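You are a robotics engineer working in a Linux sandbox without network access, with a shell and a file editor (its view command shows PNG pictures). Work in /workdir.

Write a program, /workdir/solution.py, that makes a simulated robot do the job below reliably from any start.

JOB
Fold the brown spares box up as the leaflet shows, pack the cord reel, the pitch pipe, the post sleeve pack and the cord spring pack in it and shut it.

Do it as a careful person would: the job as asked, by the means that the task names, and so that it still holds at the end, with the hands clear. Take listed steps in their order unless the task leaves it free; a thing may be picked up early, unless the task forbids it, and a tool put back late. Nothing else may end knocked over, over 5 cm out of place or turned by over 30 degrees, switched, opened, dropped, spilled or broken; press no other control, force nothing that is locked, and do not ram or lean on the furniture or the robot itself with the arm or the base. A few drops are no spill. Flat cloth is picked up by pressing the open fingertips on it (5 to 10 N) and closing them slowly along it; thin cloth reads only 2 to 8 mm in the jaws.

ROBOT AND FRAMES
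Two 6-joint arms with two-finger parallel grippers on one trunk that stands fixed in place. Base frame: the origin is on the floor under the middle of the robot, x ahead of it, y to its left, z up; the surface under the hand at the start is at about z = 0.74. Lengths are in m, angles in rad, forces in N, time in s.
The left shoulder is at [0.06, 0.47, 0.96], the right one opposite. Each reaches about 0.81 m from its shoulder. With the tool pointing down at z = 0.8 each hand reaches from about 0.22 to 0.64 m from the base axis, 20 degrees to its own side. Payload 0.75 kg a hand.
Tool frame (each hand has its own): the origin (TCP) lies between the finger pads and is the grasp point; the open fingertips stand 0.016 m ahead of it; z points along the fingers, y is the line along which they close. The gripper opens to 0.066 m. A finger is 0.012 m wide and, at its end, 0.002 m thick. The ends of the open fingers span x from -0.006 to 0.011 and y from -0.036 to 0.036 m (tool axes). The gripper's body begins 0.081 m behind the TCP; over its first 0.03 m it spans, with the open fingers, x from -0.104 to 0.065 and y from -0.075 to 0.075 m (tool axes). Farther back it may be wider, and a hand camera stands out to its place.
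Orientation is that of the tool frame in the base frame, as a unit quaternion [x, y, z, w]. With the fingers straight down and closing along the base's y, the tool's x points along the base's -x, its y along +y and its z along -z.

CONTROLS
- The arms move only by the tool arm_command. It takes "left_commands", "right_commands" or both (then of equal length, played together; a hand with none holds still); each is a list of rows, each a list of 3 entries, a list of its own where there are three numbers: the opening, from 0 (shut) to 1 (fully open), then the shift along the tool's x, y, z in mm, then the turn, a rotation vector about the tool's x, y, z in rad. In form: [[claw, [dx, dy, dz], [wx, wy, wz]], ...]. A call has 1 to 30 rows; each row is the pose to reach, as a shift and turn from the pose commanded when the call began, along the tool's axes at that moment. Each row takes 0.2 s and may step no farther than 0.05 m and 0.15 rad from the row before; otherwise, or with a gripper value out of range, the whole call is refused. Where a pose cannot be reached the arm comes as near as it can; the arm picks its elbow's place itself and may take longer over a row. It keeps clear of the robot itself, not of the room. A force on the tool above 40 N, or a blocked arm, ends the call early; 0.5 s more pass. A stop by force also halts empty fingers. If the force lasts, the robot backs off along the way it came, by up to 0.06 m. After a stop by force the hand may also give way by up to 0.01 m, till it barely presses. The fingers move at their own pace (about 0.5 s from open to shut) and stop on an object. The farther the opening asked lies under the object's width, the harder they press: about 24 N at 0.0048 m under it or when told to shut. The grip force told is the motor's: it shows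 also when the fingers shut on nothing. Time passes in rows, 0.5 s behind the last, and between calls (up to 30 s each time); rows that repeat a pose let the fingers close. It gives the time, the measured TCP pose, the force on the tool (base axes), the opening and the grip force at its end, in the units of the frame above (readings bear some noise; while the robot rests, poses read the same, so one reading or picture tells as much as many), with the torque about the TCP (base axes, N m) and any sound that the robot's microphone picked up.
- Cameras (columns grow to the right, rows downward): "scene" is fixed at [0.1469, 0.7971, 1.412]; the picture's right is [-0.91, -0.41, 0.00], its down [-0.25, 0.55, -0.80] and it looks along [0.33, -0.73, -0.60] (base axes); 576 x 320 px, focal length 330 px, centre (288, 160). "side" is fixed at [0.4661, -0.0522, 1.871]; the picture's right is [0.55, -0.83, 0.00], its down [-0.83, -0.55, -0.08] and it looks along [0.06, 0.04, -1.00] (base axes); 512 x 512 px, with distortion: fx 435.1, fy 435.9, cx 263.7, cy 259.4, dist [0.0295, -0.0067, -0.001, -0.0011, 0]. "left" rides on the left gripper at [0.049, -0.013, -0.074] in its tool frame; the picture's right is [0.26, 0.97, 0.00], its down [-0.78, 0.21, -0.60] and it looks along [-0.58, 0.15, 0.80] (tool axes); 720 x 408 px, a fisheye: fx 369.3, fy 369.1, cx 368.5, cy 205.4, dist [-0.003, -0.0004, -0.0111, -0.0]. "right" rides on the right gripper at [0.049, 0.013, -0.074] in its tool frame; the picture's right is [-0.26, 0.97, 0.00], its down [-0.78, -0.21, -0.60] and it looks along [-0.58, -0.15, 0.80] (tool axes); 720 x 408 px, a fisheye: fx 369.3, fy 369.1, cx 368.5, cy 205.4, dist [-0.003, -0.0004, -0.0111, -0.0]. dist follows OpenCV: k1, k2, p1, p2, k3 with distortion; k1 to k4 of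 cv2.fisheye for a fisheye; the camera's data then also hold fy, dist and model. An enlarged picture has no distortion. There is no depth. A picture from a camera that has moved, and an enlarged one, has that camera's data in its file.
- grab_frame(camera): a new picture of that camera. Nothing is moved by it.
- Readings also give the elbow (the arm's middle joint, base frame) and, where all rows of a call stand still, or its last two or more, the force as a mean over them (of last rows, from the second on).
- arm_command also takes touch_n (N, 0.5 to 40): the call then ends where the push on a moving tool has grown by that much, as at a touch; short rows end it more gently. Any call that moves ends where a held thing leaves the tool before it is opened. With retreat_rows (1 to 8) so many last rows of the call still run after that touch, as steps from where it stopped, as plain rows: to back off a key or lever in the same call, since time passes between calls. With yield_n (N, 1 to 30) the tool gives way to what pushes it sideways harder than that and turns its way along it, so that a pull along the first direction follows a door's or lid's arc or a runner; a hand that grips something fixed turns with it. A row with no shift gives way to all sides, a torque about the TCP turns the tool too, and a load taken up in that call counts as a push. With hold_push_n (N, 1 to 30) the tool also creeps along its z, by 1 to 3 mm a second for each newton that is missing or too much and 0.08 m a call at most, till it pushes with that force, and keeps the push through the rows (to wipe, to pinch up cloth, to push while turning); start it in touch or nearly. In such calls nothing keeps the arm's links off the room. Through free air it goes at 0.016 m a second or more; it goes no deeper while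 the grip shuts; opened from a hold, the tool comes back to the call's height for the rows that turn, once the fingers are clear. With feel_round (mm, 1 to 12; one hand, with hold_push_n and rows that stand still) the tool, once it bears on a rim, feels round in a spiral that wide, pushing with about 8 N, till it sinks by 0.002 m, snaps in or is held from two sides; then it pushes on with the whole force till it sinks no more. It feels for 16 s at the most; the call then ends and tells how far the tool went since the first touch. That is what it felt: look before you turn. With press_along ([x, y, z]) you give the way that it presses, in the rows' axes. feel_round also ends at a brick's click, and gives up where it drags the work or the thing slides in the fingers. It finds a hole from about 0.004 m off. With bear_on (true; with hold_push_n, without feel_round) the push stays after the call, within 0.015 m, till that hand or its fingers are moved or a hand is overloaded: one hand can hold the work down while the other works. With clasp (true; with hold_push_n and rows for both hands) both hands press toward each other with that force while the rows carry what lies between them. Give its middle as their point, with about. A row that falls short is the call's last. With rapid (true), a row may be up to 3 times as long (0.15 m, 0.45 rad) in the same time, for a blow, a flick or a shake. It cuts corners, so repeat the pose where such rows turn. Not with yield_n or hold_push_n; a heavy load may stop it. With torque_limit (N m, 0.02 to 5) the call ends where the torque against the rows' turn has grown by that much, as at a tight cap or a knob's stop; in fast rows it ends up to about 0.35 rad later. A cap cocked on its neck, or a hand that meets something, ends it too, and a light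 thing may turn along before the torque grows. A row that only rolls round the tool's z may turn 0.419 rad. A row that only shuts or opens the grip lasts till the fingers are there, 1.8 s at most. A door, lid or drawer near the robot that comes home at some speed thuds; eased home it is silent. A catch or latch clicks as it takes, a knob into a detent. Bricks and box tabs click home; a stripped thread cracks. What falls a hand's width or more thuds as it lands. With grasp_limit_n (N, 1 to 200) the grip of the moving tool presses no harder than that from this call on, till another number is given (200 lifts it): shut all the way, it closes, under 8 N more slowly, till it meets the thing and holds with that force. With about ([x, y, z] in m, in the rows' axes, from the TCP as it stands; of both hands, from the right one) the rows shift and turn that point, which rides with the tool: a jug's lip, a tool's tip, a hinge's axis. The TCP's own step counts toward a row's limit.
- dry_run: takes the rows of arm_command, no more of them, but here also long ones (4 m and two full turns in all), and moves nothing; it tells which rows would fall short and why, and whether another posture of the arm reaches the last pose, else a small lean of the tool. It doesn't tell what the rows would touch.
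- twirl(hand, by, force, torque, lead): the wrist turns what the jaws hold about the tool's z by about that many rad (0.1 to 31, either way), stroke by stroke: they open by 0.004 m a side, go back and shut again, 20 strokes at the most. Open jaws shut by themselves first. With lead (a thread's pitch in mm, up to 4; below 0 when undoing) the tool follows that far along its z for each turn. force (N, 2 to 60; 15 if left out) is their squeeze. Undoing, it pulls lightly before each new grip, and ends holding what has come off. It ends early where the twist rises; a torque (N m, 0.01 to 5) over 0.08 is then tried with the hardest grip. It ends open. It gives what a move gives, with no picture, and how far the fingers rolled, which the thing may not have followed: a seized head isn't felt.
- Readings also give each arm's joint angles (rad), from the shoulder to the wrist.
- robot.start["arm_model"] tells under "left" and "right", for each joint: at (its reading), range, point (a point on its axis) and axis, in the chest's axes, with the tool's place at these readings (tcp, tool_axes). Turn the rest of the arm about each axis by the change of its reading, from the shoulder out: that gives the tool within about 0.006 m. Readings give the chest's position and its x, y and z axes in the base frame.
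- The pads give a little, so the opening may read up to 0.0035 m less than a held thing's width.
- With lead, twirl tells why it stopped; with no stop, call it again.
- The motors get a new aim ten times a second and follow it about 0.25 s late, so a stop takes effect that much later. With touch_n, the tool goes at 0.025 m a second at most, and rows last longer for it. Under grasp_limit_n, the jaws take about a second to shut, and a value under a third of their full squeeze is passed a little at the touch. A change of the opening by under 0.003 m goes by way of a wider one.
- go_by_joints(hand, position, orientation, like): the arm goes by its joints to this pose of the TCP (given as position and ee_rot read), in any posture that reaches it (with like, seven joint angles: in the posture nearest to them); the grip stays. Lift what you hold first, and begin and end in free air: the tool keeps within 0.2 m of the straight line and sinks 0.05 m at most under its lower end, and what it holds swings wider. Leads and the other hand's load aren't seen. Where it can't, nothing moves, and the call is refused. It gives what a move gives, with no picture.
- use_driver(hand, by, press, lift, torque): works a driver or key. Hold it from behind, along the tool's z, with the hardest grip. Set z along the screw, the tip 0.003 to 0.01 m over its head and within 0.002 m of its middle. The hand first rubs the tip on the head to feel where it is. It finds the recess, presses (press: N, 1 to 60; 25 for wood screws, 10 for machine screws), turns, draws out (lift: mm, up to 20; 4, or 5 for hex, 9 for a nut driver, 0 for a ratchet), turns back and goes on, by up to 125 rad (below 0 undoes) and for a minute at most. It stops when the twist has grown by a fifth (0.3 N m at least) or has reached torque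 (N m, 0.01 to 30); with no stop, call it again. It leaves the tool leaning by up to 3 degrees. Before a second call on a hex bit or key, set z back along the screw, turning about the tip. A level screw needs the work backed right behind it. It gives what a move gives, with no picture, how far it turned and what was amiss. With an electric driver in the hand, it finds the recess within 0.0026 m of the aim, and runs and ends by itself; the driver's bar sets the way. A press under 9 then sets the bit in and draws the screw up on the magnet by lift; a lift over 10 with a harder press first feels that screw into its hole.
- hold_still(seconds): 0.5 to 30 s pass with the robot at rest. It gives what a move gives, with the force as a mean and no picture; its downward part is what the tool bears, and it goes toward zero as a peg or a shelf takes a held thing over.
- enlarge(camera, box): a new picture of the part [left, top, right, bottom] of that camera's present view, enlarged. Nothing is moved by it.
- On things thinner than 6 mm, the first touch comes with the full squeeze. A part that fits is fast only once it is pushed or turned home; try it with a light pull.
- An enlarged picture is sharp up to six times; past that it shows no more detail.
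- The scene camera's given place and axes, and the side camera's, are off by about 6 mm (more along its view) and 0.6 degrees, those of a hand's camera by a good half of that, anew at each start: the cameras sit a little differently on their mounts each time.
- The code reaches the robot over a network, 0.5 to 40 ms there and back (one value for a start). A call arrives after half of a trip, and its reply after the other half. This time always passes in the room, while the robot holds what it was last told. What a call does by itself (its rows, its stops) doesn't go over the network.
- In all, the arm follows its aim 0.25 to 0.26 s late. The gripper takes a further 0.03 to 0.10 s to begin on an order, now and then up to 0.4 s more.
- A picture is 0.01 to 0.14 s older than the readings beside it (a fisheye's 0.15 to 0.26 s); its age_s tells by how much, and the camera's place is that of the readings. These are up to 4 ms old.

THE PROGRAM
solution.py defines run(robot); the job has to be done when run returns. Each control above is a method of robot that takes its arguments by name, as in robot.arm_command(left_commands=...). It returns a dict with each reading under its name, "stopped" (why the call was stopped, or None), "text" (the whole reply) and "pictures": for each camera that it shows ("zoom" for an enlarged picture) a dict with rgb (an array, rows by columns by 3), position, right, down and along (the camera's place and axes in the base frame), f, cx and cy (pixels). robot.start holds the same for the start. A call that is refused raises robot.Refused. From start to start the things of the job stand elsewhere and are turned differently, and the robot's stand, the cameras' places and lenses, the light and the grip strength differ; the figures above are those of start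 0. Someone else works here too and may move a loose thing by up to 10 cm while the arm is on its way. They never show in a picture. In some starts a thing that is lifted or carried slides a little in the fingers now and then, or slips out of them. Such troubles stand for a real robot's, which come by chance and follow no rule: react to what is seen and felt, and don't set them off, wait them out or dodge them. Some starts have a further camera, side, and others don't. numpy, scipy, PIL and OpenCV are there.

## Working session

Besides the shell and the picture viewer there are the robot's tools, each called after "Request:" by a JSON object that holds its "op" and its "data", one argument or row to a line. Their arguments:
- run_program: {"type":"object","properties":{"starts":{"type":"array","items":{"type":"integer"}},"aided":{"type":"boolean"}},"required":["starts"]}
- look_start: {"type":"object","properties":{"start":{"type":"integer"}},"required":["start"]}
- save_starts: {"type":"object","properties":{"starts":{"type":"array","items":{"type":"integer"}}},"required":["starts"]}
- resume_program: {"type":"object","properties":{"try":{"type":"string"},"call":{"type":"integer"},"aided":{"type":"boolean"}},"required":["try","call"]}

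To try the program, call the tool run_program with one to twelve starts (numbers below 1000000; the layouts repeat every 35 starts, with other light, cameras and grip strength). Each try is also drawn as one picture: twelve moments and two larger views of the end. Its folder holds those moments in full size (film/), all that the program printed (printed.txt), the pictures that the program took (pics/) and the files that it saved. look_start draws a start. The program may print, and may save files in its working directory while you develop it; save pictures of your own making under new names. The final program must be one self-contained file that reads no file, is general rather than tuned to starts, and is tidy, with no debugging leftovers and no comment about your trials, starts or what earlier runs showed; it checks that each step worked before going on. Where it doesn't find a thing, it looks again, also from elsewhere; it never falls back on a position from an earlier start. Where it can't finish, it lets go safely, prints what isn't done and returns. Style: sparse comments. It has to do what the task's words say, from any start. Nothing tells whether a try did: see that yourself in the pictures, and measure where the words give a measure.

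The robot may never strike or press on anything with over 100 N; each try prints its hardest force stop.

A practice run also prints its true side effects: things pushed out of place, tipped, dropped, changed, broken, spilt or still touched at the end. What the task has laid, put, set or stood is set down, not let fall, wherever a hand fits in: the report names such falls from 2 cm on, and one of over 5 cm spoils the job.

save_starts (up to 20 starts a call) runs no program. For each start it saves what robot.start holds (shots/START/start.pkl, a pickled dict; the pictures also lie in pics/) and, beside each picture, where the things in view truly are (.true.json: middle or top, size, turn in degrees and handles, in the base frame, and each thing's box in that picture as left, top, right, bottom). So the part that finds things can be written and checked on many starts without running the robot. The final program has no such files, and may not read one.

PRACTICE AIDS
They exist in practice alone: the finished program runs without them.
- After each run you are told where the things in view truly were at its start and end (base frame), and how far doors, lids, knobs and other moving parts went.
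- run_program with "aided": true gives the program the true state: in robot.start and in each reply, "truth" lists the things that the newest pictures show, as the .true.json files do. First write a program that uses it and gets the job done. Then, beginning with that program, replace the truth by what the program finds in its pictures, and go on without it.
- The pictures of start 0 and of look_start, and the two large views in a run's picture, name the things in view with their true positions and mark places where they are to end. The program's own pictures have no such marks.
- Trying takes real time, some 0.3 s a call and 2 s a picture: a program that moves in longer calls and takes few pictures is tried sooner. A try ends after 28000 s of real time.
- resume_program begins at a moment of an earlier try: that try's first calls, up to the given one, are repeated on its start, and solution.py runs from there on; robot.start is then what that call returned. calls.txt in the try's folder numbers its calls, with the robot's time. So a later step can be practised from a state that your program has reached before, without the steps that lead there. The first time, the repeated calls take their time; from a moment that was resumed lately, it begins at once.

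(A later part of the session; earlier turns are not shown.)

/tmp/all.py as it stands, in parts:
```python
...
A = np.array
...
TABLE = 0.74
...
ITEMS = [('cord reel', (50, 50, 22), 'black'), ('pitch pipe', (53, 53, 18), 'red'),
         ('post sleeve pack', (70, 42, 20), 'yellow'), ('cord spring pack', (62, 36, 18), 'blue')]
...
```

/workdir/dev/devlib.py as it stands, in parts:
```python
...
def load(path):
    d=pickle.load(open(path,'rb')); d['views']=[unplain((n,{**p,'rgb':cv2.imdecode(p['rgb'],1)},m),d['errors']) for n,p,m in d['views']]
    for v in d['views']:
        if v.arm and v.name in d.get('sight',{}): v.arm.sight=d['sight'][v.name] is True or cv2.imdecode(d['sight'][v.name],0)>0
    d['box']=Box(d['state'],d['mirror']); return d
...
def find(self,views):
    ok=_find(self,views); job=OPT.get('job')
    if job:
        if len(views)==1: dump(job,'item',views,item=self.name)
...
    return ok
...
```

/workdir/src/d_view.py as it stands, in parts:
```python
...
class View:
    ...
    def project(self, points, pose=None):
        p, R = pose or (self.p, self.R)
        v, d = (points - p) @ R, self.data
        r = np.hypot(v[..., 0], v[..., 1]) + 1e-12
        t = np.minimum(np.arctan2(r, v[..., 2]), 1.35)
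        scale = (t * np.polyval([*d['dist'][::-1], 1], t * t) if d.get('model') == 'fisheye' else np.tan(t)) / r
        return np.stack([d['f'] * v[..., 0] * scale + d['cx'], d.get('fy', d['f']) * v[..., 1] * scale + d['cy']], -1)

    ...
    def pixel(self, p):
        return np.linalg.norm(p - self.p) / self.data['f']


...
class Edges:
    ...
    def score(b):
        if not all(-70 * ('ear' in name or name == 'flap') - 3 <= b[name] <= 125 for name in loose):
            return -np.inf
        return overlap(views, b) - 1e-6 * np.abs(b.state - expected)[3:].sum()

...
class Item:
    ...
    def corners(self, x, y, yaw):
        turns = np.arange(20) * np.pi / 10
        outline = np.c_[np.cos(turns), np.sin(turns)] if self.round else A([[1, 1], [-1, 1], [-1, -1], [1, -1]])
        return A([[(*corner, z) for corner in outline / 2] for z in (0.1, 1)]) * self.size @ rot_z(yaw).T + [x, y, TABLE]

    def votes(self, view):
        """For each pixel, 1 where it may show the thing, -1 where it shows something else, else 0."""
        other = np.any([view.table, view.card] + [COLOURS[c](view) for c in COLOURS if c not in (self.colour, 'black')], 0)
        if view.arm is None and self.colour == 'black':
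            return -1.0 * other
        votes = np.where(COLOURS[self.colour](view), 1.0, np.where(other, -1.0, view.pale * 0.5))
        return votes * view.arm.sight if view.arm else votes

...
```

```bash
cd /workdir; cat dev/devlib.py; cat dev/fakerun.py; cat fk.sh log.sh logs.sh; cat dev/show.py dev/sub.py
```

```text
import glob,sys,pickle,time,os,traceback
SRC=os.environ.get('SRC','/workdir/src')
exec(compile(''.join(open(f).read() for f in sorted(glob.glob(SRC+'/*.py'))),'/tmp/all.py','exec'))
from scipy.spatial import cKDTree
np.set_printoptions(precision=4,suppress=True,linewidth=200)
OPT=dict(trust=False,pics=False,notes=True,stop=None,skip=0)
def r1(v,n=1): return str(np.round(A(v,float),n).tolist()).replace(',','')
class Spy:
    def __init__(s,robot,n=0): s.r=robot; s.start=robot.start; s.Refused=robot.Refused; s.n=n; s.truth={}; s.fresh=set(); s.clock=0; s.note(robot.start)
    def note(s,r):
        if r.get('truth'): s.fresh=set()
        for t in r.get('truth') or []:
            k=t['name'].replace('brown spares box ',''); s.truth[k]=t; s.fresh.add(k)
        for l in r.get('text','').split('\n'):
            if l and not(l.startswith(('left','right','clock','chest','taken','stops so far')) and 'short' not in l or 'times; it has' in l): print('   >>',s.n,l[:200])
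        if 'clock' in r: s.clock=r['clock']
    def __getattr__(s,name):
        def f(**k):
            s.n+=1; r=getattr(s.r,name)(**k); s.note(r); return r
        return f
LONG={'right side':'side','left side':'side','right front ear':'front_ear','left front ear':'front_ear','right back ear':'back_ear','left back ear':'back_ear','front wall':'front_wall','wall top':'wall_top','inner wall':'inner_wall','back wall':'back_wall','lid':'lid','lid flap':'flap','right lid wing':'wing','left lid wing':'wing'}
def short(n): return ''.join(w[0] for w in n.split('_')).upper() if '_' in n and n not in('front_wall','far_wing') else {'front_wall':'FRONT','far_wing':'FWG'}.get(n,n)
def true_angles(rig,mirror,fresh=True):
    out={}
    for k,t in rig.robot.truth.items():
        if k in LONG and(not fresh or k in rig.robot.fresh):
            pre=('far_' if(mirror>0)==k.startswith('right') else 'near_') if k.startswith(('left','right')) else ''
            out[pre+LONG[k]]=t['now']
    return out
def true_pose(rig):
    T=rig.robot.truth; t=T['brown spares box']; yaw=rad(t['yaw'])
    ks=[k for k in('lid flap','lid','back wall','front wall') if k in rig.robot.fresh and abs(T[k]['pivot'][2]-0.7415)<0.002]
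    if ks:
        k=ks[0]; d=(A(T[k]['pivot'])-t['centre'])*(-1 if k=='front wall' else 1); y2=np.arctan2(d[1],d[0])-np.pi/2
        if abs(wrap(y2-yaw))<rad(0.8): yaw+=np.clip(wrap(y2-yaw),-rad(0.5),rad(0.5))
    return A([*t['centre'][:2],yaw])
def aided(rig): return 'brown spares box' in getattr(rig.robot,'truth',{})
def pose_err(rig,box):
    e=box.pose-true_pose(rig); e[2]=wrap(e[2]); return e*[1000,1000,57.3]
def plain(v): return(v.name,{k:x for k,x in v.data.items()},None if v.arm is None else v.motors)
def unplain(p,errors):
    arm=None
    if p[2] is not None: arm=Arm(p[0]); arm.motors=p[2]
    return View(p[1],p[0],arm,errors[p[0]])
def dump(self,kind,views,**extra):
    rig=self.rig
    if aided(rig): extra.update(true=true_pose(rig),angles=true_angles(rig,self.box.mirror),old=true_angles(rig,self.box.mirror,False),items={n:rig.robot.truth.get(n) for n,_,_ in ITEMS})
    V=[(n,{**d,'rgb':cv2.imencode('.webp',d['rgb'],[cv2.IMWRITE_WEBP_QUALITY,101])[1]},m) for n,d,m in map(plain,views)]
    pickle.dump(dict(views=V,errors=rig.errors,state=self.box.state,mirror=self.box.mirror,todo=self.todo,sight={a.name:a.sight is True or cv2.imencode('.png',a.sight*np.uint8(255))[1] for a in rig.arms},**extra),open(f'{kind}_{rig.robot.n:04d}.pk','wb'))
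def load(path):
    d=pickle.load(open(path,'rb')); d['views']=[unplain((n,{**p,'rgb':cv2.imdecode(p['rgb'],1)},m),d['errors']) for n,p,m in d['views']]
    for v in d['views']:
        if v.arm and v.name in d.get('sight',{}): v.arm.sight=d['sight'][v.name] is True or cv2.imdecode(d['sight'][v.name],0)>0
    d['box']=Box(d['state'],d['mirror']); return d
def _note(self,tag,arm,cam='scene',pic=False,shape=None):
    if not OPT['notes'] or isinstance(self.rig,Rehearsal): return
    rig=self.rig; box=self.box; p=box.local(arm.pose[0]); e=p-box.local(arm.aim[0]); more=''
    if pic and OPT['pics']: rig.overview(arm.pose[0]+A(list(product(*[(-.09,.09)]*3))))
    elif cam and OPT['pics'] and aided(rig): rig.call('grab_frame',camera='scene')
    if OPT['pics'] and aided(rig) and(cam or pic): more=' '.join(f'{short(k)}={v:.0f}' for k,v in true_angles(rig,box.mirror).items() if abs(v-box[k])>2.5)+' d'+r1(-pose_err(rig,box))
    print(f'    [{rig.robot.n}] {tag}: p',r1(p,0),'err',r1(e),'F',r1(box.local(box.at(0,0)+arm.felt*MM),0),'w %.1f N %.0f'%(arm.width*1000,arm.squeeze),more)
def _note_near(self,views):
    b,res=exactly(views,self.box); d=self.box.local(b.at(0,0))
    print(f'    [{self.rig.robot.n}] near: misfit {misfit(views,self.box):.3f} shift',r1([*d[:2],np.degrees(b.pose[2]-self.box.pose[2])]),len(res))
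    dump(self,'near',views)
def _note_cal(self,views,misses):
    rig=self.rig; print(f'  [{rig.robot.n}] cal n={len(misses)} med={np.median(misses):.2f}',r1(self.box.pose,3),'err '+r1(pose_err(rig,self.box)) if aided(rig) else '')
    for n,e in rig.errors.items(): print('     ',n,r1(e*1000,0))
    dump(self,'cal',views)
def _note_fit(self,views,loose,misses):
    rig=self.rig; b=self.box; T=true_angles(rig,b.mirror) if aided(rig) else {}
    names=[n for n in PANELS if n in loose or abs(T.get(n,b[n])-b[n])>5]
    print(f'  [{rig.robot.n}] t={rig.robot.clock:.0f} fit',r1([b.pose[0]*1000,b.pose[1]*1000,np.degrees(b.pose[2])]),'err '+r1(pose_err(rig,b)) if aided(rig) else '',' '.join(f'{short(n)}={b[n]:.0f}'+(f'({T[n]:.0f})' if n in T else '') for n in names),f'n={np.sum(misses<1.5)}/{len(misses)} mis={misfit(views,b):.3f}')
    dump(self,'fit',views,loose=loose,before=self.__dict__.get('before'))
    if OPT['trust'] and T:
        bad={n:a for n,a in T.items() if abs(a-b[n])>7 and n not in('wall_top','inner_wall')}
        if bad: print('     TRUTH used for',list(bad)); self.box=b.bent(**bad)
        if np.abs(pose_err(rig,b)*[1,1,3]).max()>9: print('     TRUTH used for pose'); e=pose_err(rig,b)/[1000,1000,57.3]; self.box=self.box.placed(b.pose-e)
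def _note_failed(self,f): print(f'  [{self.rig.robot.n}] FAILED:',f)
def _note_item(self,tag,item,yaw=None):
    T=getattr(self.rig.robot,'truth',{}).get(item.name); s=''
    if yaw is not None:
        s=r1(item.p[:2],3)
        if T: s+=' err '+r1([*(item.p-T['centre'])[:2]*1000,np.degrees(wrap(2*(item.yaw-rad(T['yaw'])))/2)*(not item.round)])+f" tilt {T['tilt']}"
    if yaw is not None or OPT['notes']: print(f'    [{self.rig.robot.n}] {tag}',s)
def _sees(self,box,arms):
    views=[self.look(a) for a in arms]; _note_near(self.job,views); return misfit(views,box)<0.06
Rig.sees=_sees
Folder.note=_note; Job.note_cal=_note_cal; Job.note_fit=_note_fit; Job.note_failed=_note_failed; Packer.note_item=_note_item
_settle,_find=Rig.settle,Item.find
def settle(self,*arms,**k):
    before=[(a.way.copy(),a.aim_q-a.q,np.linalg.norm(a.pose[0]-a.aim[0])) for a in arms]; _settle(self,*arms,**k)
    with open('settle.txt','a') as f:
        for a,(w,m,e) in zip(arms,before): print(self.robot.n,a.side,*np.round(np.r_[a.aim_q,w,m*1000,e*1000,np.linalg.norm(a.pose[0]-a.aim[0])*1000],2),file=f)
def find(self,views):
    ok=_find(self,views); job=OPT.get('job')
    if job:
        if len(views)==1: dump(job,'item',views,item=self.name)
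        if ok: job.note_item(f'{self.name} found ({self.score:.2f})',self,0)
        else: print('    ',self.name,'not found in',len(views),round(self.score,2))
    return ok
Rig.settle,Item.find=settle,find
class Halt(Exception): pass
def checkpoint(job,what):
    rig=job.rig; r=rig.robot
    w=watched(rig)
    if w: print('        ',w)
    print(f'[{r.n}] t={r.clock:.0f} real={time.time()-T0:.0f} {what}')
    if isinstance(r,Spy) and not isinstance(r.r,Fake):
        sc=rig.scene; rig.robot=None; rig.scene=plain(sc)
        pickle.dump((job,r.n,r.truth),open(f'state_{r.n:04d}.pkl','wb')); rig.robot=r; rig.scene=sc
    if OPT['stop'] and OPT['stop'] in what: raise Halt()
_repeat,_handle,_measure=Job.repeat,Job.handle,Job.measure
def repeat(self,what,action,done,*a,**k):
    def act():
        if not isinstance(self.rig,Rehearsal): checkpoint(self,what)
        action()
    return _repeat(self,what,act,done,*a,**k)
def handle(self,item,what,action,done):
    def act(): checkpoint(self,what); action()
    return _handle(self,item,what,act,done)
def measure(self,*a,**k):
    self.before=self.box.state; return _measure(self,*a,**k)
Job.repeat,Job.handle,Job.measure=repeat,handle,measure
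T0=time.time()
def resumed(robot):
    best=[]
    for f in sorted(glob.glob('/workdir/runs/*/state_*.pkl'),reverse=True):
        job,n,truth=pickle.load(open(f,'rb'))
        if np.abs(job.rig.left.told[0]-robot.start['left_position']).sum()+np.abs(job.rig.right.told[0]-robot.start['right_position']).sum()<0.0015 and abs(job.__dict__.get('clock',robot.start['clock'])-robot.start['clock'])<12:
            print('resumed',f); job.rig.robot=Spy(robot,n); job.rig.robot.truth={**truth,**job.rig.robot.truth}; job.rig.scene=unplain(job.rig.scene,job.rig.errors); return job
    raise RuntimeError('no state')
_cp=checkpoint
def checkpoint(job,what): job.clock=job.rig.robot.clock; _cp(job,what)
def dev_run(robot,**opt):
    OPT.update(opt); out=sys.stdout; sys.stdout=open('log.txt','w',buffering=1); end='done'
    job=resumed(robot) if robot.start['clock']>3 else Job(Spy(robot))
    OPT['job']=job.rig.job=job; parts=['begin','fold_tray','fold_lid','pack','shut']
    try:
        if OPT.get('first'): OPT['first'](job)
        for p in parts[parts.index(job.__dict__.get('part','begin')):]: job.part=p; getattr(job,p)()
        checkpoint(job,'END')
    except Halt: end='halted'
    except (Failed,robot.Refused) as f: end=f'not done: {job.todo} ({f})'; traceback.print_exc(limit=-2,file=sys.stdout); job.rig.let_go(job.free_height())
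    except Exception: end='crash'; traceback.print_exc(file=sys.stdout)
    print(end,f't={job.rig.robot.clock:.0f} real={time.time()-T0:.0f}'); print(end,file=out)

def _grid(x,y,z,step=14):
    ax=[np.linspace(a,b,max(2,int(np.ceil((b-a)/step))+1)) for a,b in(x,y,z)]
    P=np.stack(np.meshgrid(*ax,indexing='ij'),-1); m=np.ones(P.shape[:3],bool); m[1:-1,1:-1,1:-1]=False
    return P[m]*MM
DBODY=np.vstack([_grid((-25,22),(-75,75),(-130,-97)),_grid((-107,-55),(-22,22),(-145,-105)),_grid((-55,-25),(-15,15),(-150,-120)),_grid((27,62),(-30,30),(-125,-88)),_grid((-28,25),(-30,30),(-235,-130),20)])
def hand_cloud(arm,q,grip):
    p,R=arm.tip(q); o=grip*33; F=[]
    for d in(0,12,25,40,55,75,97):
        w=6+min(d,60)*0.3; t=2+min(d,75)*0.38
        for s in(-1,1):
            for x in(-w,0,w): F+=[(x,s*(o+d*0.08),-d),(x,s*(o+t),-d)]
    P=np.vstack([A(F)*MM,DBODY])@R.T+p
    pts=arm.chain(q)[2]; e,w=pts[2],pts[3]; ax=unit(w-e); u=unit(cross(ax,Z)); v=cross(ax,u)
    return np.vstack([P,A([e+(w-e)*s+0.035*(u*np.cos(a)+v*np.sin(a)) for s in np.linspace(0,1.08,12) for a in np.arange(6)*np.pi/3])])
def _cloud():
    K,P=[],[]
    for k,(_,_,_,o) in enumerate(PANELS.values()):
        o=A(o,np.float32)
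        for x in np.arange(o[:,0].min(),o[:,0].max()+6,6):
            for y in np.arange(o[:,1].min(),o[:,1].max()+6,6):
                if cv2.pointPolygonTest(o,(float(x),float(y)),True)>-1.5: K.append(k); P.append((x,y,1.5))
    return A(K),A(P)
CLOUD=_cloud()
def watched(rig):
    w=rig.__dict__.get('watch',{}); rig.watch={}
    return ' '.join(f'{k}={v*1000:.0f}' for k,v in w.items())
_play,_swing=Rig.play,Rig.swing
def _watched(self,rows,**k):
    w=self.__dict__.setdefault('watch',{}); job=self.__dict__.get('job')
    T=cKDTree(job.box.points(*CLOUD)) if self.__dict__.get('swinging') and job and job.box else None
    for i in range(len(next(iter(rows.values())))):
        C={a:hand_cloud(a,rows[a][i][4],rows[a][i][2]) if a in rows else hand_cloud(a,a.aim_q,a.grip) for a in self.arms}
        P=np.vstack(list(C.values()))
        for key,val in(('handsS' if self.__dict__.get('swinging') else 'hands',cKDTree(C[self.left]).query(C[self.right],distance_upper_bound=0.2)[0].min()),('plat',np.hypot(np.maximum(P[:,0]-0.18,0),np.maximum(P[:,2]-0.833,0)).min()),
                       ('-foot',-(P[:,0]-(P[:,2]-TABLE)*0.45)[np.abs(P[:,1])<0.4].max(initial=0)),('low',min(c[84:,2].min() for c in C.values())-TABLE),('elbow',min(rows[a][i][4][2] for a in rows)/10),('q4',min(rows[a][i][4][4] for a in rows)/10),
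                       ('box',min(T.query(C[a],distance_upper_bound=0.2)[0].min() for a in rows) if T else 9)):
            w[key]=min(w.get(key,0.999),val)
    return _play(self,rows,**k)
def _swung(self,*a,**k):
    self.swinging=True
    try: return _swing(self,*a,**k)
    finally: self.swinging=False
class Fake:
    Refused=RuntimeError
    def __init__(s,start):
        s.arms={n:Arm(n) for n in('left','right')}; s.cmd={}; s.g={}; s.n=0; s.t=0
        for n,a in s.arms.items(): s.cmd[n]=(A(start[n+'_position']),Rotation.from_quat(start[n+'_ee_rot']).as_matrix()); s.g[n]=1
        s.start={**s.reply(),'pictures':start['pictures']}
    def reply(s):
        r={'stopped':None,'text':'','clock':s.t}
        for n,a in s.arms.items():
            p,R=s.cmd[n]; q=a.solve(p+R@TIP,R)
            if q is None: q=s.__dict__[n]
            s.__dict__[n]=q; j=np.insert(q*a.signs,2,0)
            r.update({n+'_position':p,n+'_ee_rot':Rotation.from_matrix(R).as_quat(),n+'_joint angles':j,n+'_grip_width':max(0.003,s.g[n]*0.066) if abs(s.g[n]*66-39)>0.1 else 0.044,n+'_contact_force':[0,0,0]})
        return r
    def arm_command(s,**k):
        for n in s.arms:
            if n+'_commands' in k:
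                rows=k[n+'_commands']; g,d,w=rows[-1]; p,R=s.cmd[n]; s.cmd[n]=(p+R@A(d)*MM,R@rot(w)); s.g[n]=g
        s.t+=0.5+0.2*len(rows)
        return s.reply()
    def go_by_joints(s,**k): return s.reply()
def draw(v,box,e=None):
    im=v.data['rgb'][:,:,::-1].copy()
    for c in np.split(v.project(box.outlines()),np.flatnonzero(np.diff(CORNERS[0]))+1): cv2.polylines(im,[(c*16).astype(np.int32)],True,(255,255,0),1,cv2.LINE_AA,4)
    if e is not None:
        for p in e.uv: cv2.circle(im,(int(p[0]*16),int(p[1]*16)),24,(0,0,255),-1,cv2.LINE_AA,4)
    return im
def classes(v):
    cl=v.data['rgb'][:,:,::-1]//3; cl[v.pale]=255; cl[v.card]=(0,140,255); cl[v.table]=(0,120,0); return cl
"""kinematic dry run of the whole job on saved layouts: fakerun.py starts... [-v]"""
import sys; sys.path.insert(0,'/workdir/dev')
import devlib; from devlib import *
L=pickle.load(open('/workdir/dev/layouts.pkl','rb'))
Rig.play=devlib._watched; Rig.swing=devlib._swung; OPT['notes']=False
Rig.settle=Rig.make_up=lambda *a,**k:None; Rig.look=Rig.overview=lambda *a,**k:None
Folder.approach=lambda s,g,height=0.1:s.rig.travel(g,height)
Packer.check_grip=Packer.note_item=lambda *a,**k:None
devlib.calibrate=lambda views,box,errors,reaches:(box,errors,np.zeros(999)); devlib.roughly=lambda v,b,*a:b; devlib.misfit=lambda *a:0
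devlib.exactly=lambda v,b,*a:(b,np.zeros(999)); devlib.plainest=lambda v,b,e,x:b[e]; Job.note_cal=Job.note_fit=lambda *a,**k:None
Item.find=lambda s,v:s.p is not None
_pt=Folder.press_tabs
def pt(s): _pt(s); s.rig.clicks=2
Folder.press_tabs=pt
for s in [int(a) for a in sys.argv[1:] if a[0]!='-']:
    d=pickle.load(open(f'/workdir/shots/{s}/start.pkl','rb')); b=L[s]['brown spares box']
    job=Job(Spy(Fake(d))); job.rig.job=job
    devlib.find_box=lambda v,box:Box([*b['centre'][:2],rad(b['yaw'])])
    V=[View(d['pictures'][c],c,None,np.zeros(6)) for c in('scene','side')]
    def fa(views,shows,h=0):
        m=np.any([sample(shows(v),v.project(GRID+Z*h)) for v in V],0).astype(np.uint8)
        n,lab,st,_=cv2.connectedComponentsWithStats(cv2.morphologyEx(m,cv2.MORPH_OPEN,np.ones((5,5))))
        pts=np.argwhere(np.isin(lab,np.flatnonzero(st[:,4]>400)[1:]))[:,::-1].astype(np.int32); return cv2.fillConvexPoly(m*0,cv2.convexHull(pts),1)>0
    devlib.from_above=fa
    for i in job.items: i.p=A([*L[s][i.name]['centre'][:2],TABLE]); i.yaw=rad(L[s][i.name]['yaw'])
    print('start',s)
    _carry=Packer.__dict__.get('_c',Packer.carry); Packer._c=_carry
    def carry(self,item,plan,*a):
        arm,R,route,turn=plan(); to=route[-1]; print('     ',item.name,r1(item.p[:2],2),'->',r1(to[:2],2),'lean %.0f tilt %.0f turn %.0f'%(np.degrees(np.arccos(-R[2,2])),np.degrees(np.arcsin(R[2,1])),np.degrees(turn))); _carry(self,item,plan,*a)
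    Packer.carry=carry
    _dn=Packer.__dict__.get('_d',Packer.draw_near); Packer._d=_dn
    def dn(self,item):
        p=item.p; print('      DRAW',item.name); _dn(self,item); item.p=A([*self.by_nearness(type('I',(),dict(p=p)))[0].aim[0][:2],TABLE])
    Packer.draw_near=dn
    try:
        if '-p' in sys.argv: job.begin(); job.box=job.box.bent(front_wall=90,wall_top=90,inner_wall=90,far_side=90,near_side=90,back_wall=35,lid=27,flap=60,far_wing=90,near_wing=90).moved_to(*PACKING); job.pack()
        else: job.work()
        checkpoint(job,'END')
    except Failed as f: print('FAILED',job.todo,f); traceback.print_exc(limit=-4)
cat src/*.py > /tmp/all.py; python3 dev/fakerun.py "$@" 2>&1 | awk '/^\[|^start/{printf "\n%s",$0;next}{printf " |%s",$0}' | sed 's/  */ /g; s/real=[0-9]* //; s/ elbow=[0-9]*//; s/ low=[0-9]*//'; echo
d=/workdir/runs/$(ls -t /workdir/runs | head -1); echo $d; cat $d/log.txt | cut -c1-${1:-220}
# logs.sh n [width]: logs of the last n runs
for d in $(ls -d /workdir/runs/* | tail -$1); do echo "== $d"; cut -c1-${2:-170} $d/log.txt | sed 's/\.0\b//g; s/^ *//' ; done
"""show.py file... : views cropped round the box, true angles drawn (-r raw, -e estimate)"""
import sys; sys.path.insert(0,'/workdir/dev')
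from devlib import *
rows=[]; W=int(os.environ.get('W',620)); H=int(os.environ.get('H',400))
for f in [a for a in sys.argv[1:] if a[0]!='-']:
    d=load(f); b=d['box']
    if '-e' not in sys.argv and 'angles' in d: b=b.bent(**d['old'])
    ims=[]
    for v in d['views'][:3]:
        im=v.data['rgb'][:,:,::-1].copy() if '-r' in sys.argv else classes(v) if '-c' in sys.argv else draw(v,b)
        P=b.outlines() if '-t' not in sys.argv else A([b.at(x,y,z) for x in(-110,110) for y in(-110,110) for z in(0,55)])
        uv=v.project(P); lo=np.clip(uv.min(0)-15,0,None).astype(int); hi=np.clip(uv.max(0)+15,lo+20,None).astype(int)
        c=im[lo[1]:hi[1],lo[0]:hi[0]]
        if c.size==0: c=im
        k=min(W/c.shape[1],H/c.shape[0]); c=cv2.resize(c,None,fx=k,fy=k,interpolation=cv2.INTER_CUBIC); o=np.zeros((H,W,3),np.uint8); o[:c.shape[0],:c.shape[1]]=c[:H,:W]; ims.append(o)
    rows.append(np.hstack(ims+[ims[0]*0]*(3-len(ims))))
cv2.imwrite('/workdir/v/a.png',np.vstack(rows))
def sub(f,a,b,n=1):
    f='/workdir/'+f if f[0]!='/' else f
    s=open(f).read(); assert s.count(a)>=1,(f,a); assert n==0 or s.count(a)==1,('many',f,a); open(f,'w').write(s.replace(a,b))
```

```bash
cd /workdir; ./logs.sh 4 200; ls runs/071_start0 runs/070_start5 | head -100
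```

```text
== /workdir/runs/071_start0
[31] cal n=2951 med=0.20 [0.378 -0.1 5.984] err [-0.8 6.7 0.5]
left [9 -8 14 6 11 23 1 1 -2 -2 0 -0 -2 -3 0 1]
right [-4 -3 2 56 -15 94 -0 -1 -0 -3 -0 0 3 -3 -6 5]
scene [-7 -4 -1 5 7 12]
[31] cord reel found (4.97) [0.325 0.407] err [-5.5 3 0] tilt 0
[31] pitch pipe found (6.77) [0.634 0.291] err [-8 7.5 0] tilt 0
[31] post sleeve pack found (2.52) [0.293 -0.341] err [1.5 7 0] tilt 0
[31] cord spring pack found (2.25) [0.669 -0.333] err [0 10.5 1] tilt 0
[31] t=40 real=119 setting the pitch pipe aside
[36] pitch pipe found (1.00) [0.636 0.291] err [-6.5 8 0] tilt 0
[49] t=83 real=155 setting the cord spring pack aside
[50] FAILED: the right hand does not reach [ 0.675 -0.336  0.86 ]
[65] cord spring pack found (1.02) [0.669 -0.335] err [-0.5 9 1] tilt 0
[65] t=97 real=176 setting the cord spring pack aside
[65] FAILED: the right hand does not reach [ 0.674 -0.337  0.86 ]
[80] cord spring pack found (1.03) [0.669 -0.334] err [-0.5 9.5 1] tilt 0
[80] t=112 real=197 setting the cord spring pack aside
[80] FAILED: the right hand does not reach [ 0.674 -0.337  0.86 ]
[95] cord spring pack found (1.03) [0.669 -0.335] err [0 9 1] tilt 0
[95] t=126 real=216 setting the cord spring pack aside
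[95] FAILED: the right hand does not reach [ 0.675 -0.337  0.86 ]
[110] cord spring pack found (1.04) [0.668 -0.334] err [-1 9.5 1] tilt 0
[110] t=141 real=237 setting the cord spring pack aside
[114] cord spring pack found (0.28) [0.672 -0.333] err [2.5 10.5 1] tilt 0
[129] t=169 real=261 moving the box into reach
[136] near: misfit 0.002 shift [-0.5 0.1 -0] 133
>> 138 stopped in row 3 (right hand): the force on the tool passed its limit at 40 N (the readings are from after the stop); the commanded pose is now the measured one
[138] FAILED: stopped in row 3 (right hand): the force on the tool passed its limit at 40 N (the readings are from after the stop); the commanded pose is now the measured one
[150] t=193 fit [383.7 -90.2 344.7] err [-0.3 6.8 0.6]  n=625/627 mis=0.001
[150] t=193 real=294 moving the box into reach
[157] near: misfit 0.002 shift [-0.7 0 -0.1] 138
[164] t=212 fit [409.7 -32.9 354] err [-1.3 6.1 0.5]  n=634/639 mis=0.001
[183] cal n=1911 med=0.17 [0.41 -0.033 6.175] err [-0.7 5.6 0.3]
left [9 -5 9 7 12 26 0 -1 -6 -2 0 -0 -1 -3 0 2]
right [-8 -5 4 56 -16 93 0 -1 -1 -1 -0 0 3 -4 -6 5]
scene [-2 -4 -1 5 7 8]
[183] t=235 real=364 moving the box into reach
[190] near: misfit 0.002 shift [1.1 0.6 0.1] 118
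[197] t=255 fit [403.8 -20.5 357.1] err [-0.2 5.5 0]  n=638/643 mis=0.001
[197] t=255 real=397 lifting the far side
halted t=255 real=397
== /workdir/runs/071_start18
[31] cal n=2056 med=0.18 [0.333 0.108 2.889] err [-0.7 3.4 0.7]
left [15 -0 4 -7 26 6 -1 -1 2 -8 -7 3 6 -1 8 0]
right [20 5 -7 -9 -33 12 -0 -0 6 -5 0 -2 -0 -4 4 1]
scene [-9 -4 -4 -9 1 28]
[31] cord reel found (3.59) [0.506 0.478] err [-8 6 0] tilt 0
[31] pitch pipe found (7.34) [0.293 0.401] err [-6.5 2 0] tilt 0
[31] post sleeve pack found (0.38) [0.222 -0.329] err [7 2.5 2] tilt 0
[31] cord spring pack found (3.66) [0.397 -0.41] err [7 6 0] tilt 0
[31] t=41 real=116 setting the post sleeve pack aside
[48] post sleeve pack found (1.04) [0.278 -0.342] err [8 3 2] tilt 0
[48] t=78 real=151 moving the box into reach
[55] near: misfit 0.001 shift [0.5 -0.4 -0.2] 88
[62] t=99 fit [404.9 42.9 177.6] err [-0.1 4.9 0.9]  n=581/587 mis=0.001
[81] cal n=1937 med=0.16 [0.402 0.043 3.101] err [-2.7 5.4 0.9]
left [14 -5 7 -8 29 4 1 0 7 9 -6 2 7 -2 6 -0]
right [25 2 -1 -9 -36 15 -0 0 7 -2 0 -2 0 -5 3 1]
scene [-11 -3 -4 -9 3 29]
[81] t=122 real=223 moving the box into reach
[88] near: misfit 0.001 shift [0.1 -0.5 -0] 76
[95] t=143 fit [403.8 25.1 179.4] err [-2.2 6.1 1]  n=572/584 mis=0.001
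[95] t=143 real=248 lifting the far side
halted t=143 real=248
== /workdir/runs/071_start19
[31] cal n=3035 med=0.26 [0.426 0.032 3.088] err [3.6 -3.9 -0.4]
left [17 -2 -5 -74 -27 20 -0 -1 0 -5 -3 0 2 -5 -3 2]
right [7 3 -2 -35 -0 -18 -0 0 1 -4 -2 2 1 2 2 -1]
scene [15 -11 -5 5 -6 5]
[31] cord reel found (5.46) [0.343 0.315] err [6 -5 0] tilt 0
[31] pitch pipe found (5.87) [0.66 0.269] err [3 -6 -0] tilt 0
[31] post sleeve pack found (0.73) [0.703 -0.448] err [-4 -2 2] tilt 0
[31] cord spring pack found (3.66) [0.346 -0.379] err [1 -1 0] tilt 0
[31] t=41 real=120 setting the pitch pipe aside
[36] pitch pipe found (1.00) [0.663 0.268] err [5.5 -7 -0] tilt 0
[52] t=86 real=158 setting the post sleeve pack aside
[57] post sleeve pack found (0.31) [0.707 -0.45] err [0 -4 -0] tilt 0
[90] cal n=1910 med=0.17 [0.425 0.032 3.091] err [2.8 -4.1 -0.2]
left [15 -1 -7 -75 -27 16 0 1 -3 -2 -3 -1 2 -7 -3 1]
right [7 1 -1 -36 -1 -18 0 -0 2 1 -2 1 1 0 2 -2]
scene [12 -13 -4 5 -5 7]
[90] t=135 real=221 lifting the far side
halted t=135 real=221
== /workdir/runs/071_start30
[31] cal n=2587 med=0.23 [0.364 0.062 2.921] err [-3.3 -2.3 -0.5]
left [2 -6 9 -33 -17 -41 0 0 -0 -1 -1 -0 -5 -5 -4 -2]
right [-28 -3 1 70 46 -13 -0 0 -0 -6 1 2 -6 -7 1 -1]
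scene [6 -4 -2 6 3 -17]
[31] cord reel found (3.71) [0.356 0.574] err [4 -4 -0] tilt 0
[31] pitch pipe found (6.66) [0.473 0.283] err [-2 -4 0] tilt 0
[31] post sleeve pack found (2.88) [0.674 -0.206] err [-10.5 -6 -1] tilt 0
[31] cord spring pack found (2.71) [0.522 -0.359] err [-9.5 -2 -2] tilt 0
[31] t=41 real=123 setting the pitch pipe aside
[36] pitch pipe found (0.98) [0.472 0.283] err [-3 -4 0] tilt 0
[47] t=83 real=158 setting the cord spring pack aside
[52] cord spring pack found (0.32) [0.524 -0.358] err [-7.5 -1.5 -1] tilt 0
[66] t=104 real=179 setting the post sleeve pack aside
[70] post sleeve pack found (0.32) [0.668 -0.195] err [-16 5 1] tilt 0
[88] t=130 real=204 moving the box into reach
[95] near: misfit 0.001 shift [0.5 0.9 -0] 129
[102] t=147 fit [407.8 36.3 175.4] err [-3.2 -1.7 -0.8]  n=612/623 mis=0.002
[102] t=147 real=229 moving the box into reach
[109] near: misfit 0.001 shift [0.5 1.5 0.1] 113
[116] t=164 fit [415.7 30.7 178.8] err [-3.3 -1.3 -0.7]  n=623/626 mis=0.001
[135] cal n=1909 med=0.19 [0.415 0.033 3.121] err [-3.6 1 -0.6]
left [6 -13 19 -34 -19 -37 1 -0 -1 -4 -0 1 -5 -3 -4 -2]
right [-24 3 -5 72 48 -10 -1 -1 -1 -12 0 2 -6 -6 2 -1]
scene [5 -2 -1 7 3 -17]
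[135] t=188 real=294 lifting the far side
halted t=188 real=294
runs/070_start5:
calls.txt
film
film.png
fit_0357.pk
fit_0373.pk
fit_0398.pk
fit_0423.pk
fit_0447.pk
fit_0463.pk
log.txt
near_0334.pk
near_0363.pk
near_0379.pk
near_0404.pk
near_0429.pk
near_0453.pk
pics
printed.txt
solution.py
state_0328.pkl
state_0357.pkl
state_0373.pkl
state_0398.pkl
state_0423.pkl
state_0447.pkl
state_0463.pkl
state_0472.pkl
state_0481.pkl
state_0490.pkl
state_0499.pkl
state_0504.pkl
state_0508.pkl
state_0512.pkl
state_0516.pkl
state_0520.pkl

runs/071_start0:
cal_0031.pk
cal_0183.pk
calls.txt
film
film.png
fit_0150.pk
fit_0164.pk
fit_0197.pk
item_0036.pk
item_0114.pk
log.txt
near_0136.pk
near_0157.pk
near_0190.pk
pics
printed.txt
settle.txt
solution.py
state_0031.pkl
state_0049.pkl
state_0065.pkl
state_0080.pkl
state_0095.pkl
state_0110.pkl
state_0129.pkl
state_0150.pkl
state_0183.pkl
state_0197.pkl
```

```bash
cd /workdir; cat > /tmp/t7.py <<'E'
import sys; sys.path.insert(0,'/workdir/dev')
from devlib import *
ims=[]
for f in sys.argv[1:]:
    d=load(f); v=d['views'][0]; it=[Item(*r) for r in ITEMS if r[0]==d['item']][0]
    vo=it.votes(v); im=v.data['rgb'][:,:,::-1].copy(); ok=it.find([v]); print(f,ok,it.score)
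    if ok:
        for c in v.project(it.corners(*it.p[:2],it.yaw)): cv2.polylines(im,[(c*16).astype(np.int32)],True,(255,255,0),1,cv2.LINE_AA,4)
    ims.append(np.hstack([im,cv2.cvtColor((vo*127+128).astype(np.uint8),cv2.COLOR_GRAY2BGR)]))
cv2.imwrite('/workdir/v/a.png',np.vstack(ims))
E
python3 /tmp/t7.py runs/071_start0/item_0114.pk runs/071_start30/item_0070.pk runs/071_start30/item_0036.pk
```

```text
runs/071_start0/item_0114.pk True 0.27603745
runs/071_start30/item_0070.pk True 0.31598166
runs/071_start30/item_0036.pk True 0.9779012
```

View /workdir/v/a.png

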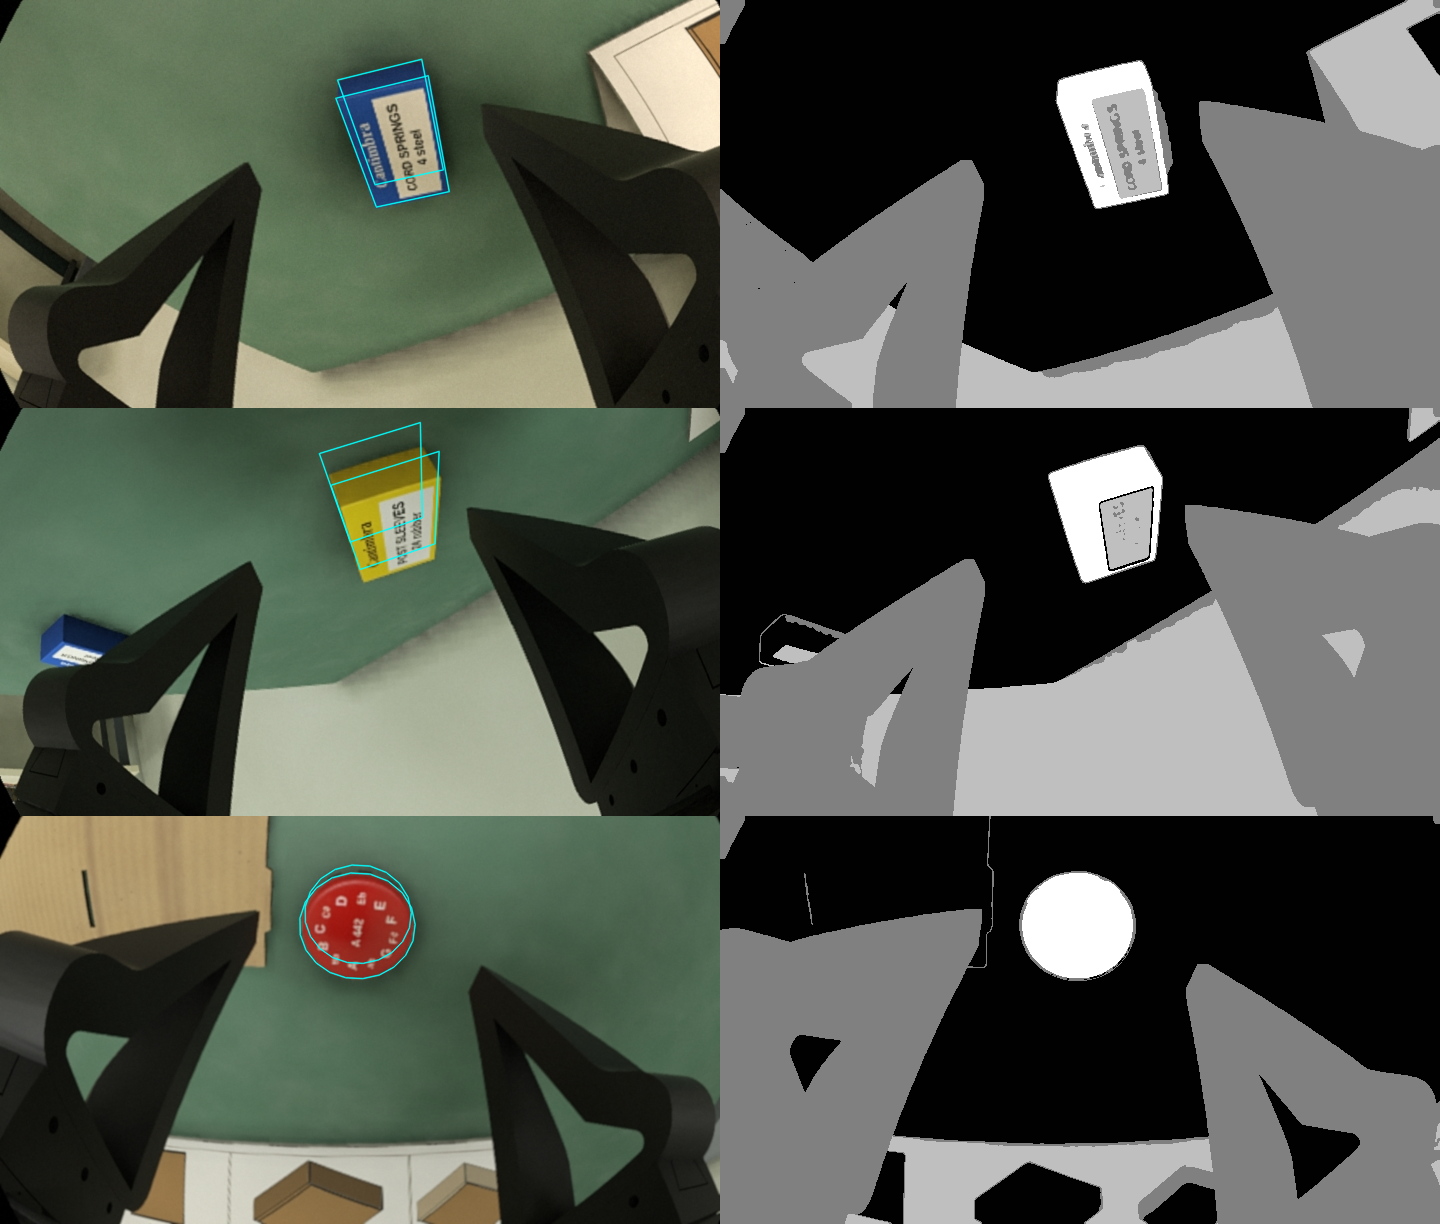

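```bash
cd /workdir; cat > /tmp/t8.py <<'E'
import sys; sys.path.insert(0,'/workdir/dev')
import devlib
from devlib import *
d=load('runs/071_start30/item_0070.pk'); v=d['views'][0]; it=[Item(*r) for r in ITEMS if r[0]==d['item']][0]
c0=devlib.climb
def cl(score,x,steps,h):
    r=c0(score,x,steps,h); print('seed',x,score(x),'->',r)
    T=d['items'][it.name]; print(T['centre'],T['yaw'],T['size'])
    for dx in np.arange(-0.004,0.016,0.002): print(round(dx,3),[int(score(r[0]+[dx,dy,0])) for dy in np.arange(-0.014,0.004,0.002)])
    print(v.p,v.pixel(A([*x[:2],TABLE])))
    return r
devlib.climb=cl
it.find([v])
E
python3 /tmp/t8.py
```

```text
seed [ 0.664  -0.192   2.4435] 10755.0 -> (array([ 0.668, -0.195,  2.461]), np.float64(11606.0))
[0.684, -0.2, 0.75] 140.0 [0.07, 0.042, 0.02]
-0.004 [3577, 4527, 5470, 6472, 7416, 8472, 9304, 10017, 10659]
-0.002 [4713, 5636, 6581, 7539, 8543, 9518, 10326, 10951, 11078]
0.0 [5787, 6720, 7715, 8626, 9670, 10616, 11143, 11606, 10915]
0.002 [6834, 7744, 8706, 9707, 10665, 11327, 11975, 11500, 10231]
0.004 [7846, 8761, 9731, 10748, 11479, 12262, 12036, 10898, 9455]
0.006 [8514, 9732, 10765, 11505, 12484, 12454, 11539, 10114, 8664]
0.008 [8953, 10295, 11457, 12478, 12839, 12114, 10731, 9287, 7867]
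0.01 [9437, 10637, 11805, 12889, 12619, 11313, 9901, 8512, 7122]
0.012 [9837, 10894, 12070, 12304, 11604, 10494, 9149, 7729, 6346]
0.014 [9796, 11223, 11733, 11208, 10253, 9341, 8276, 6967, 5574]
[ 0.5482 -0.1261  0.8493] 0.0004666931185710473
```

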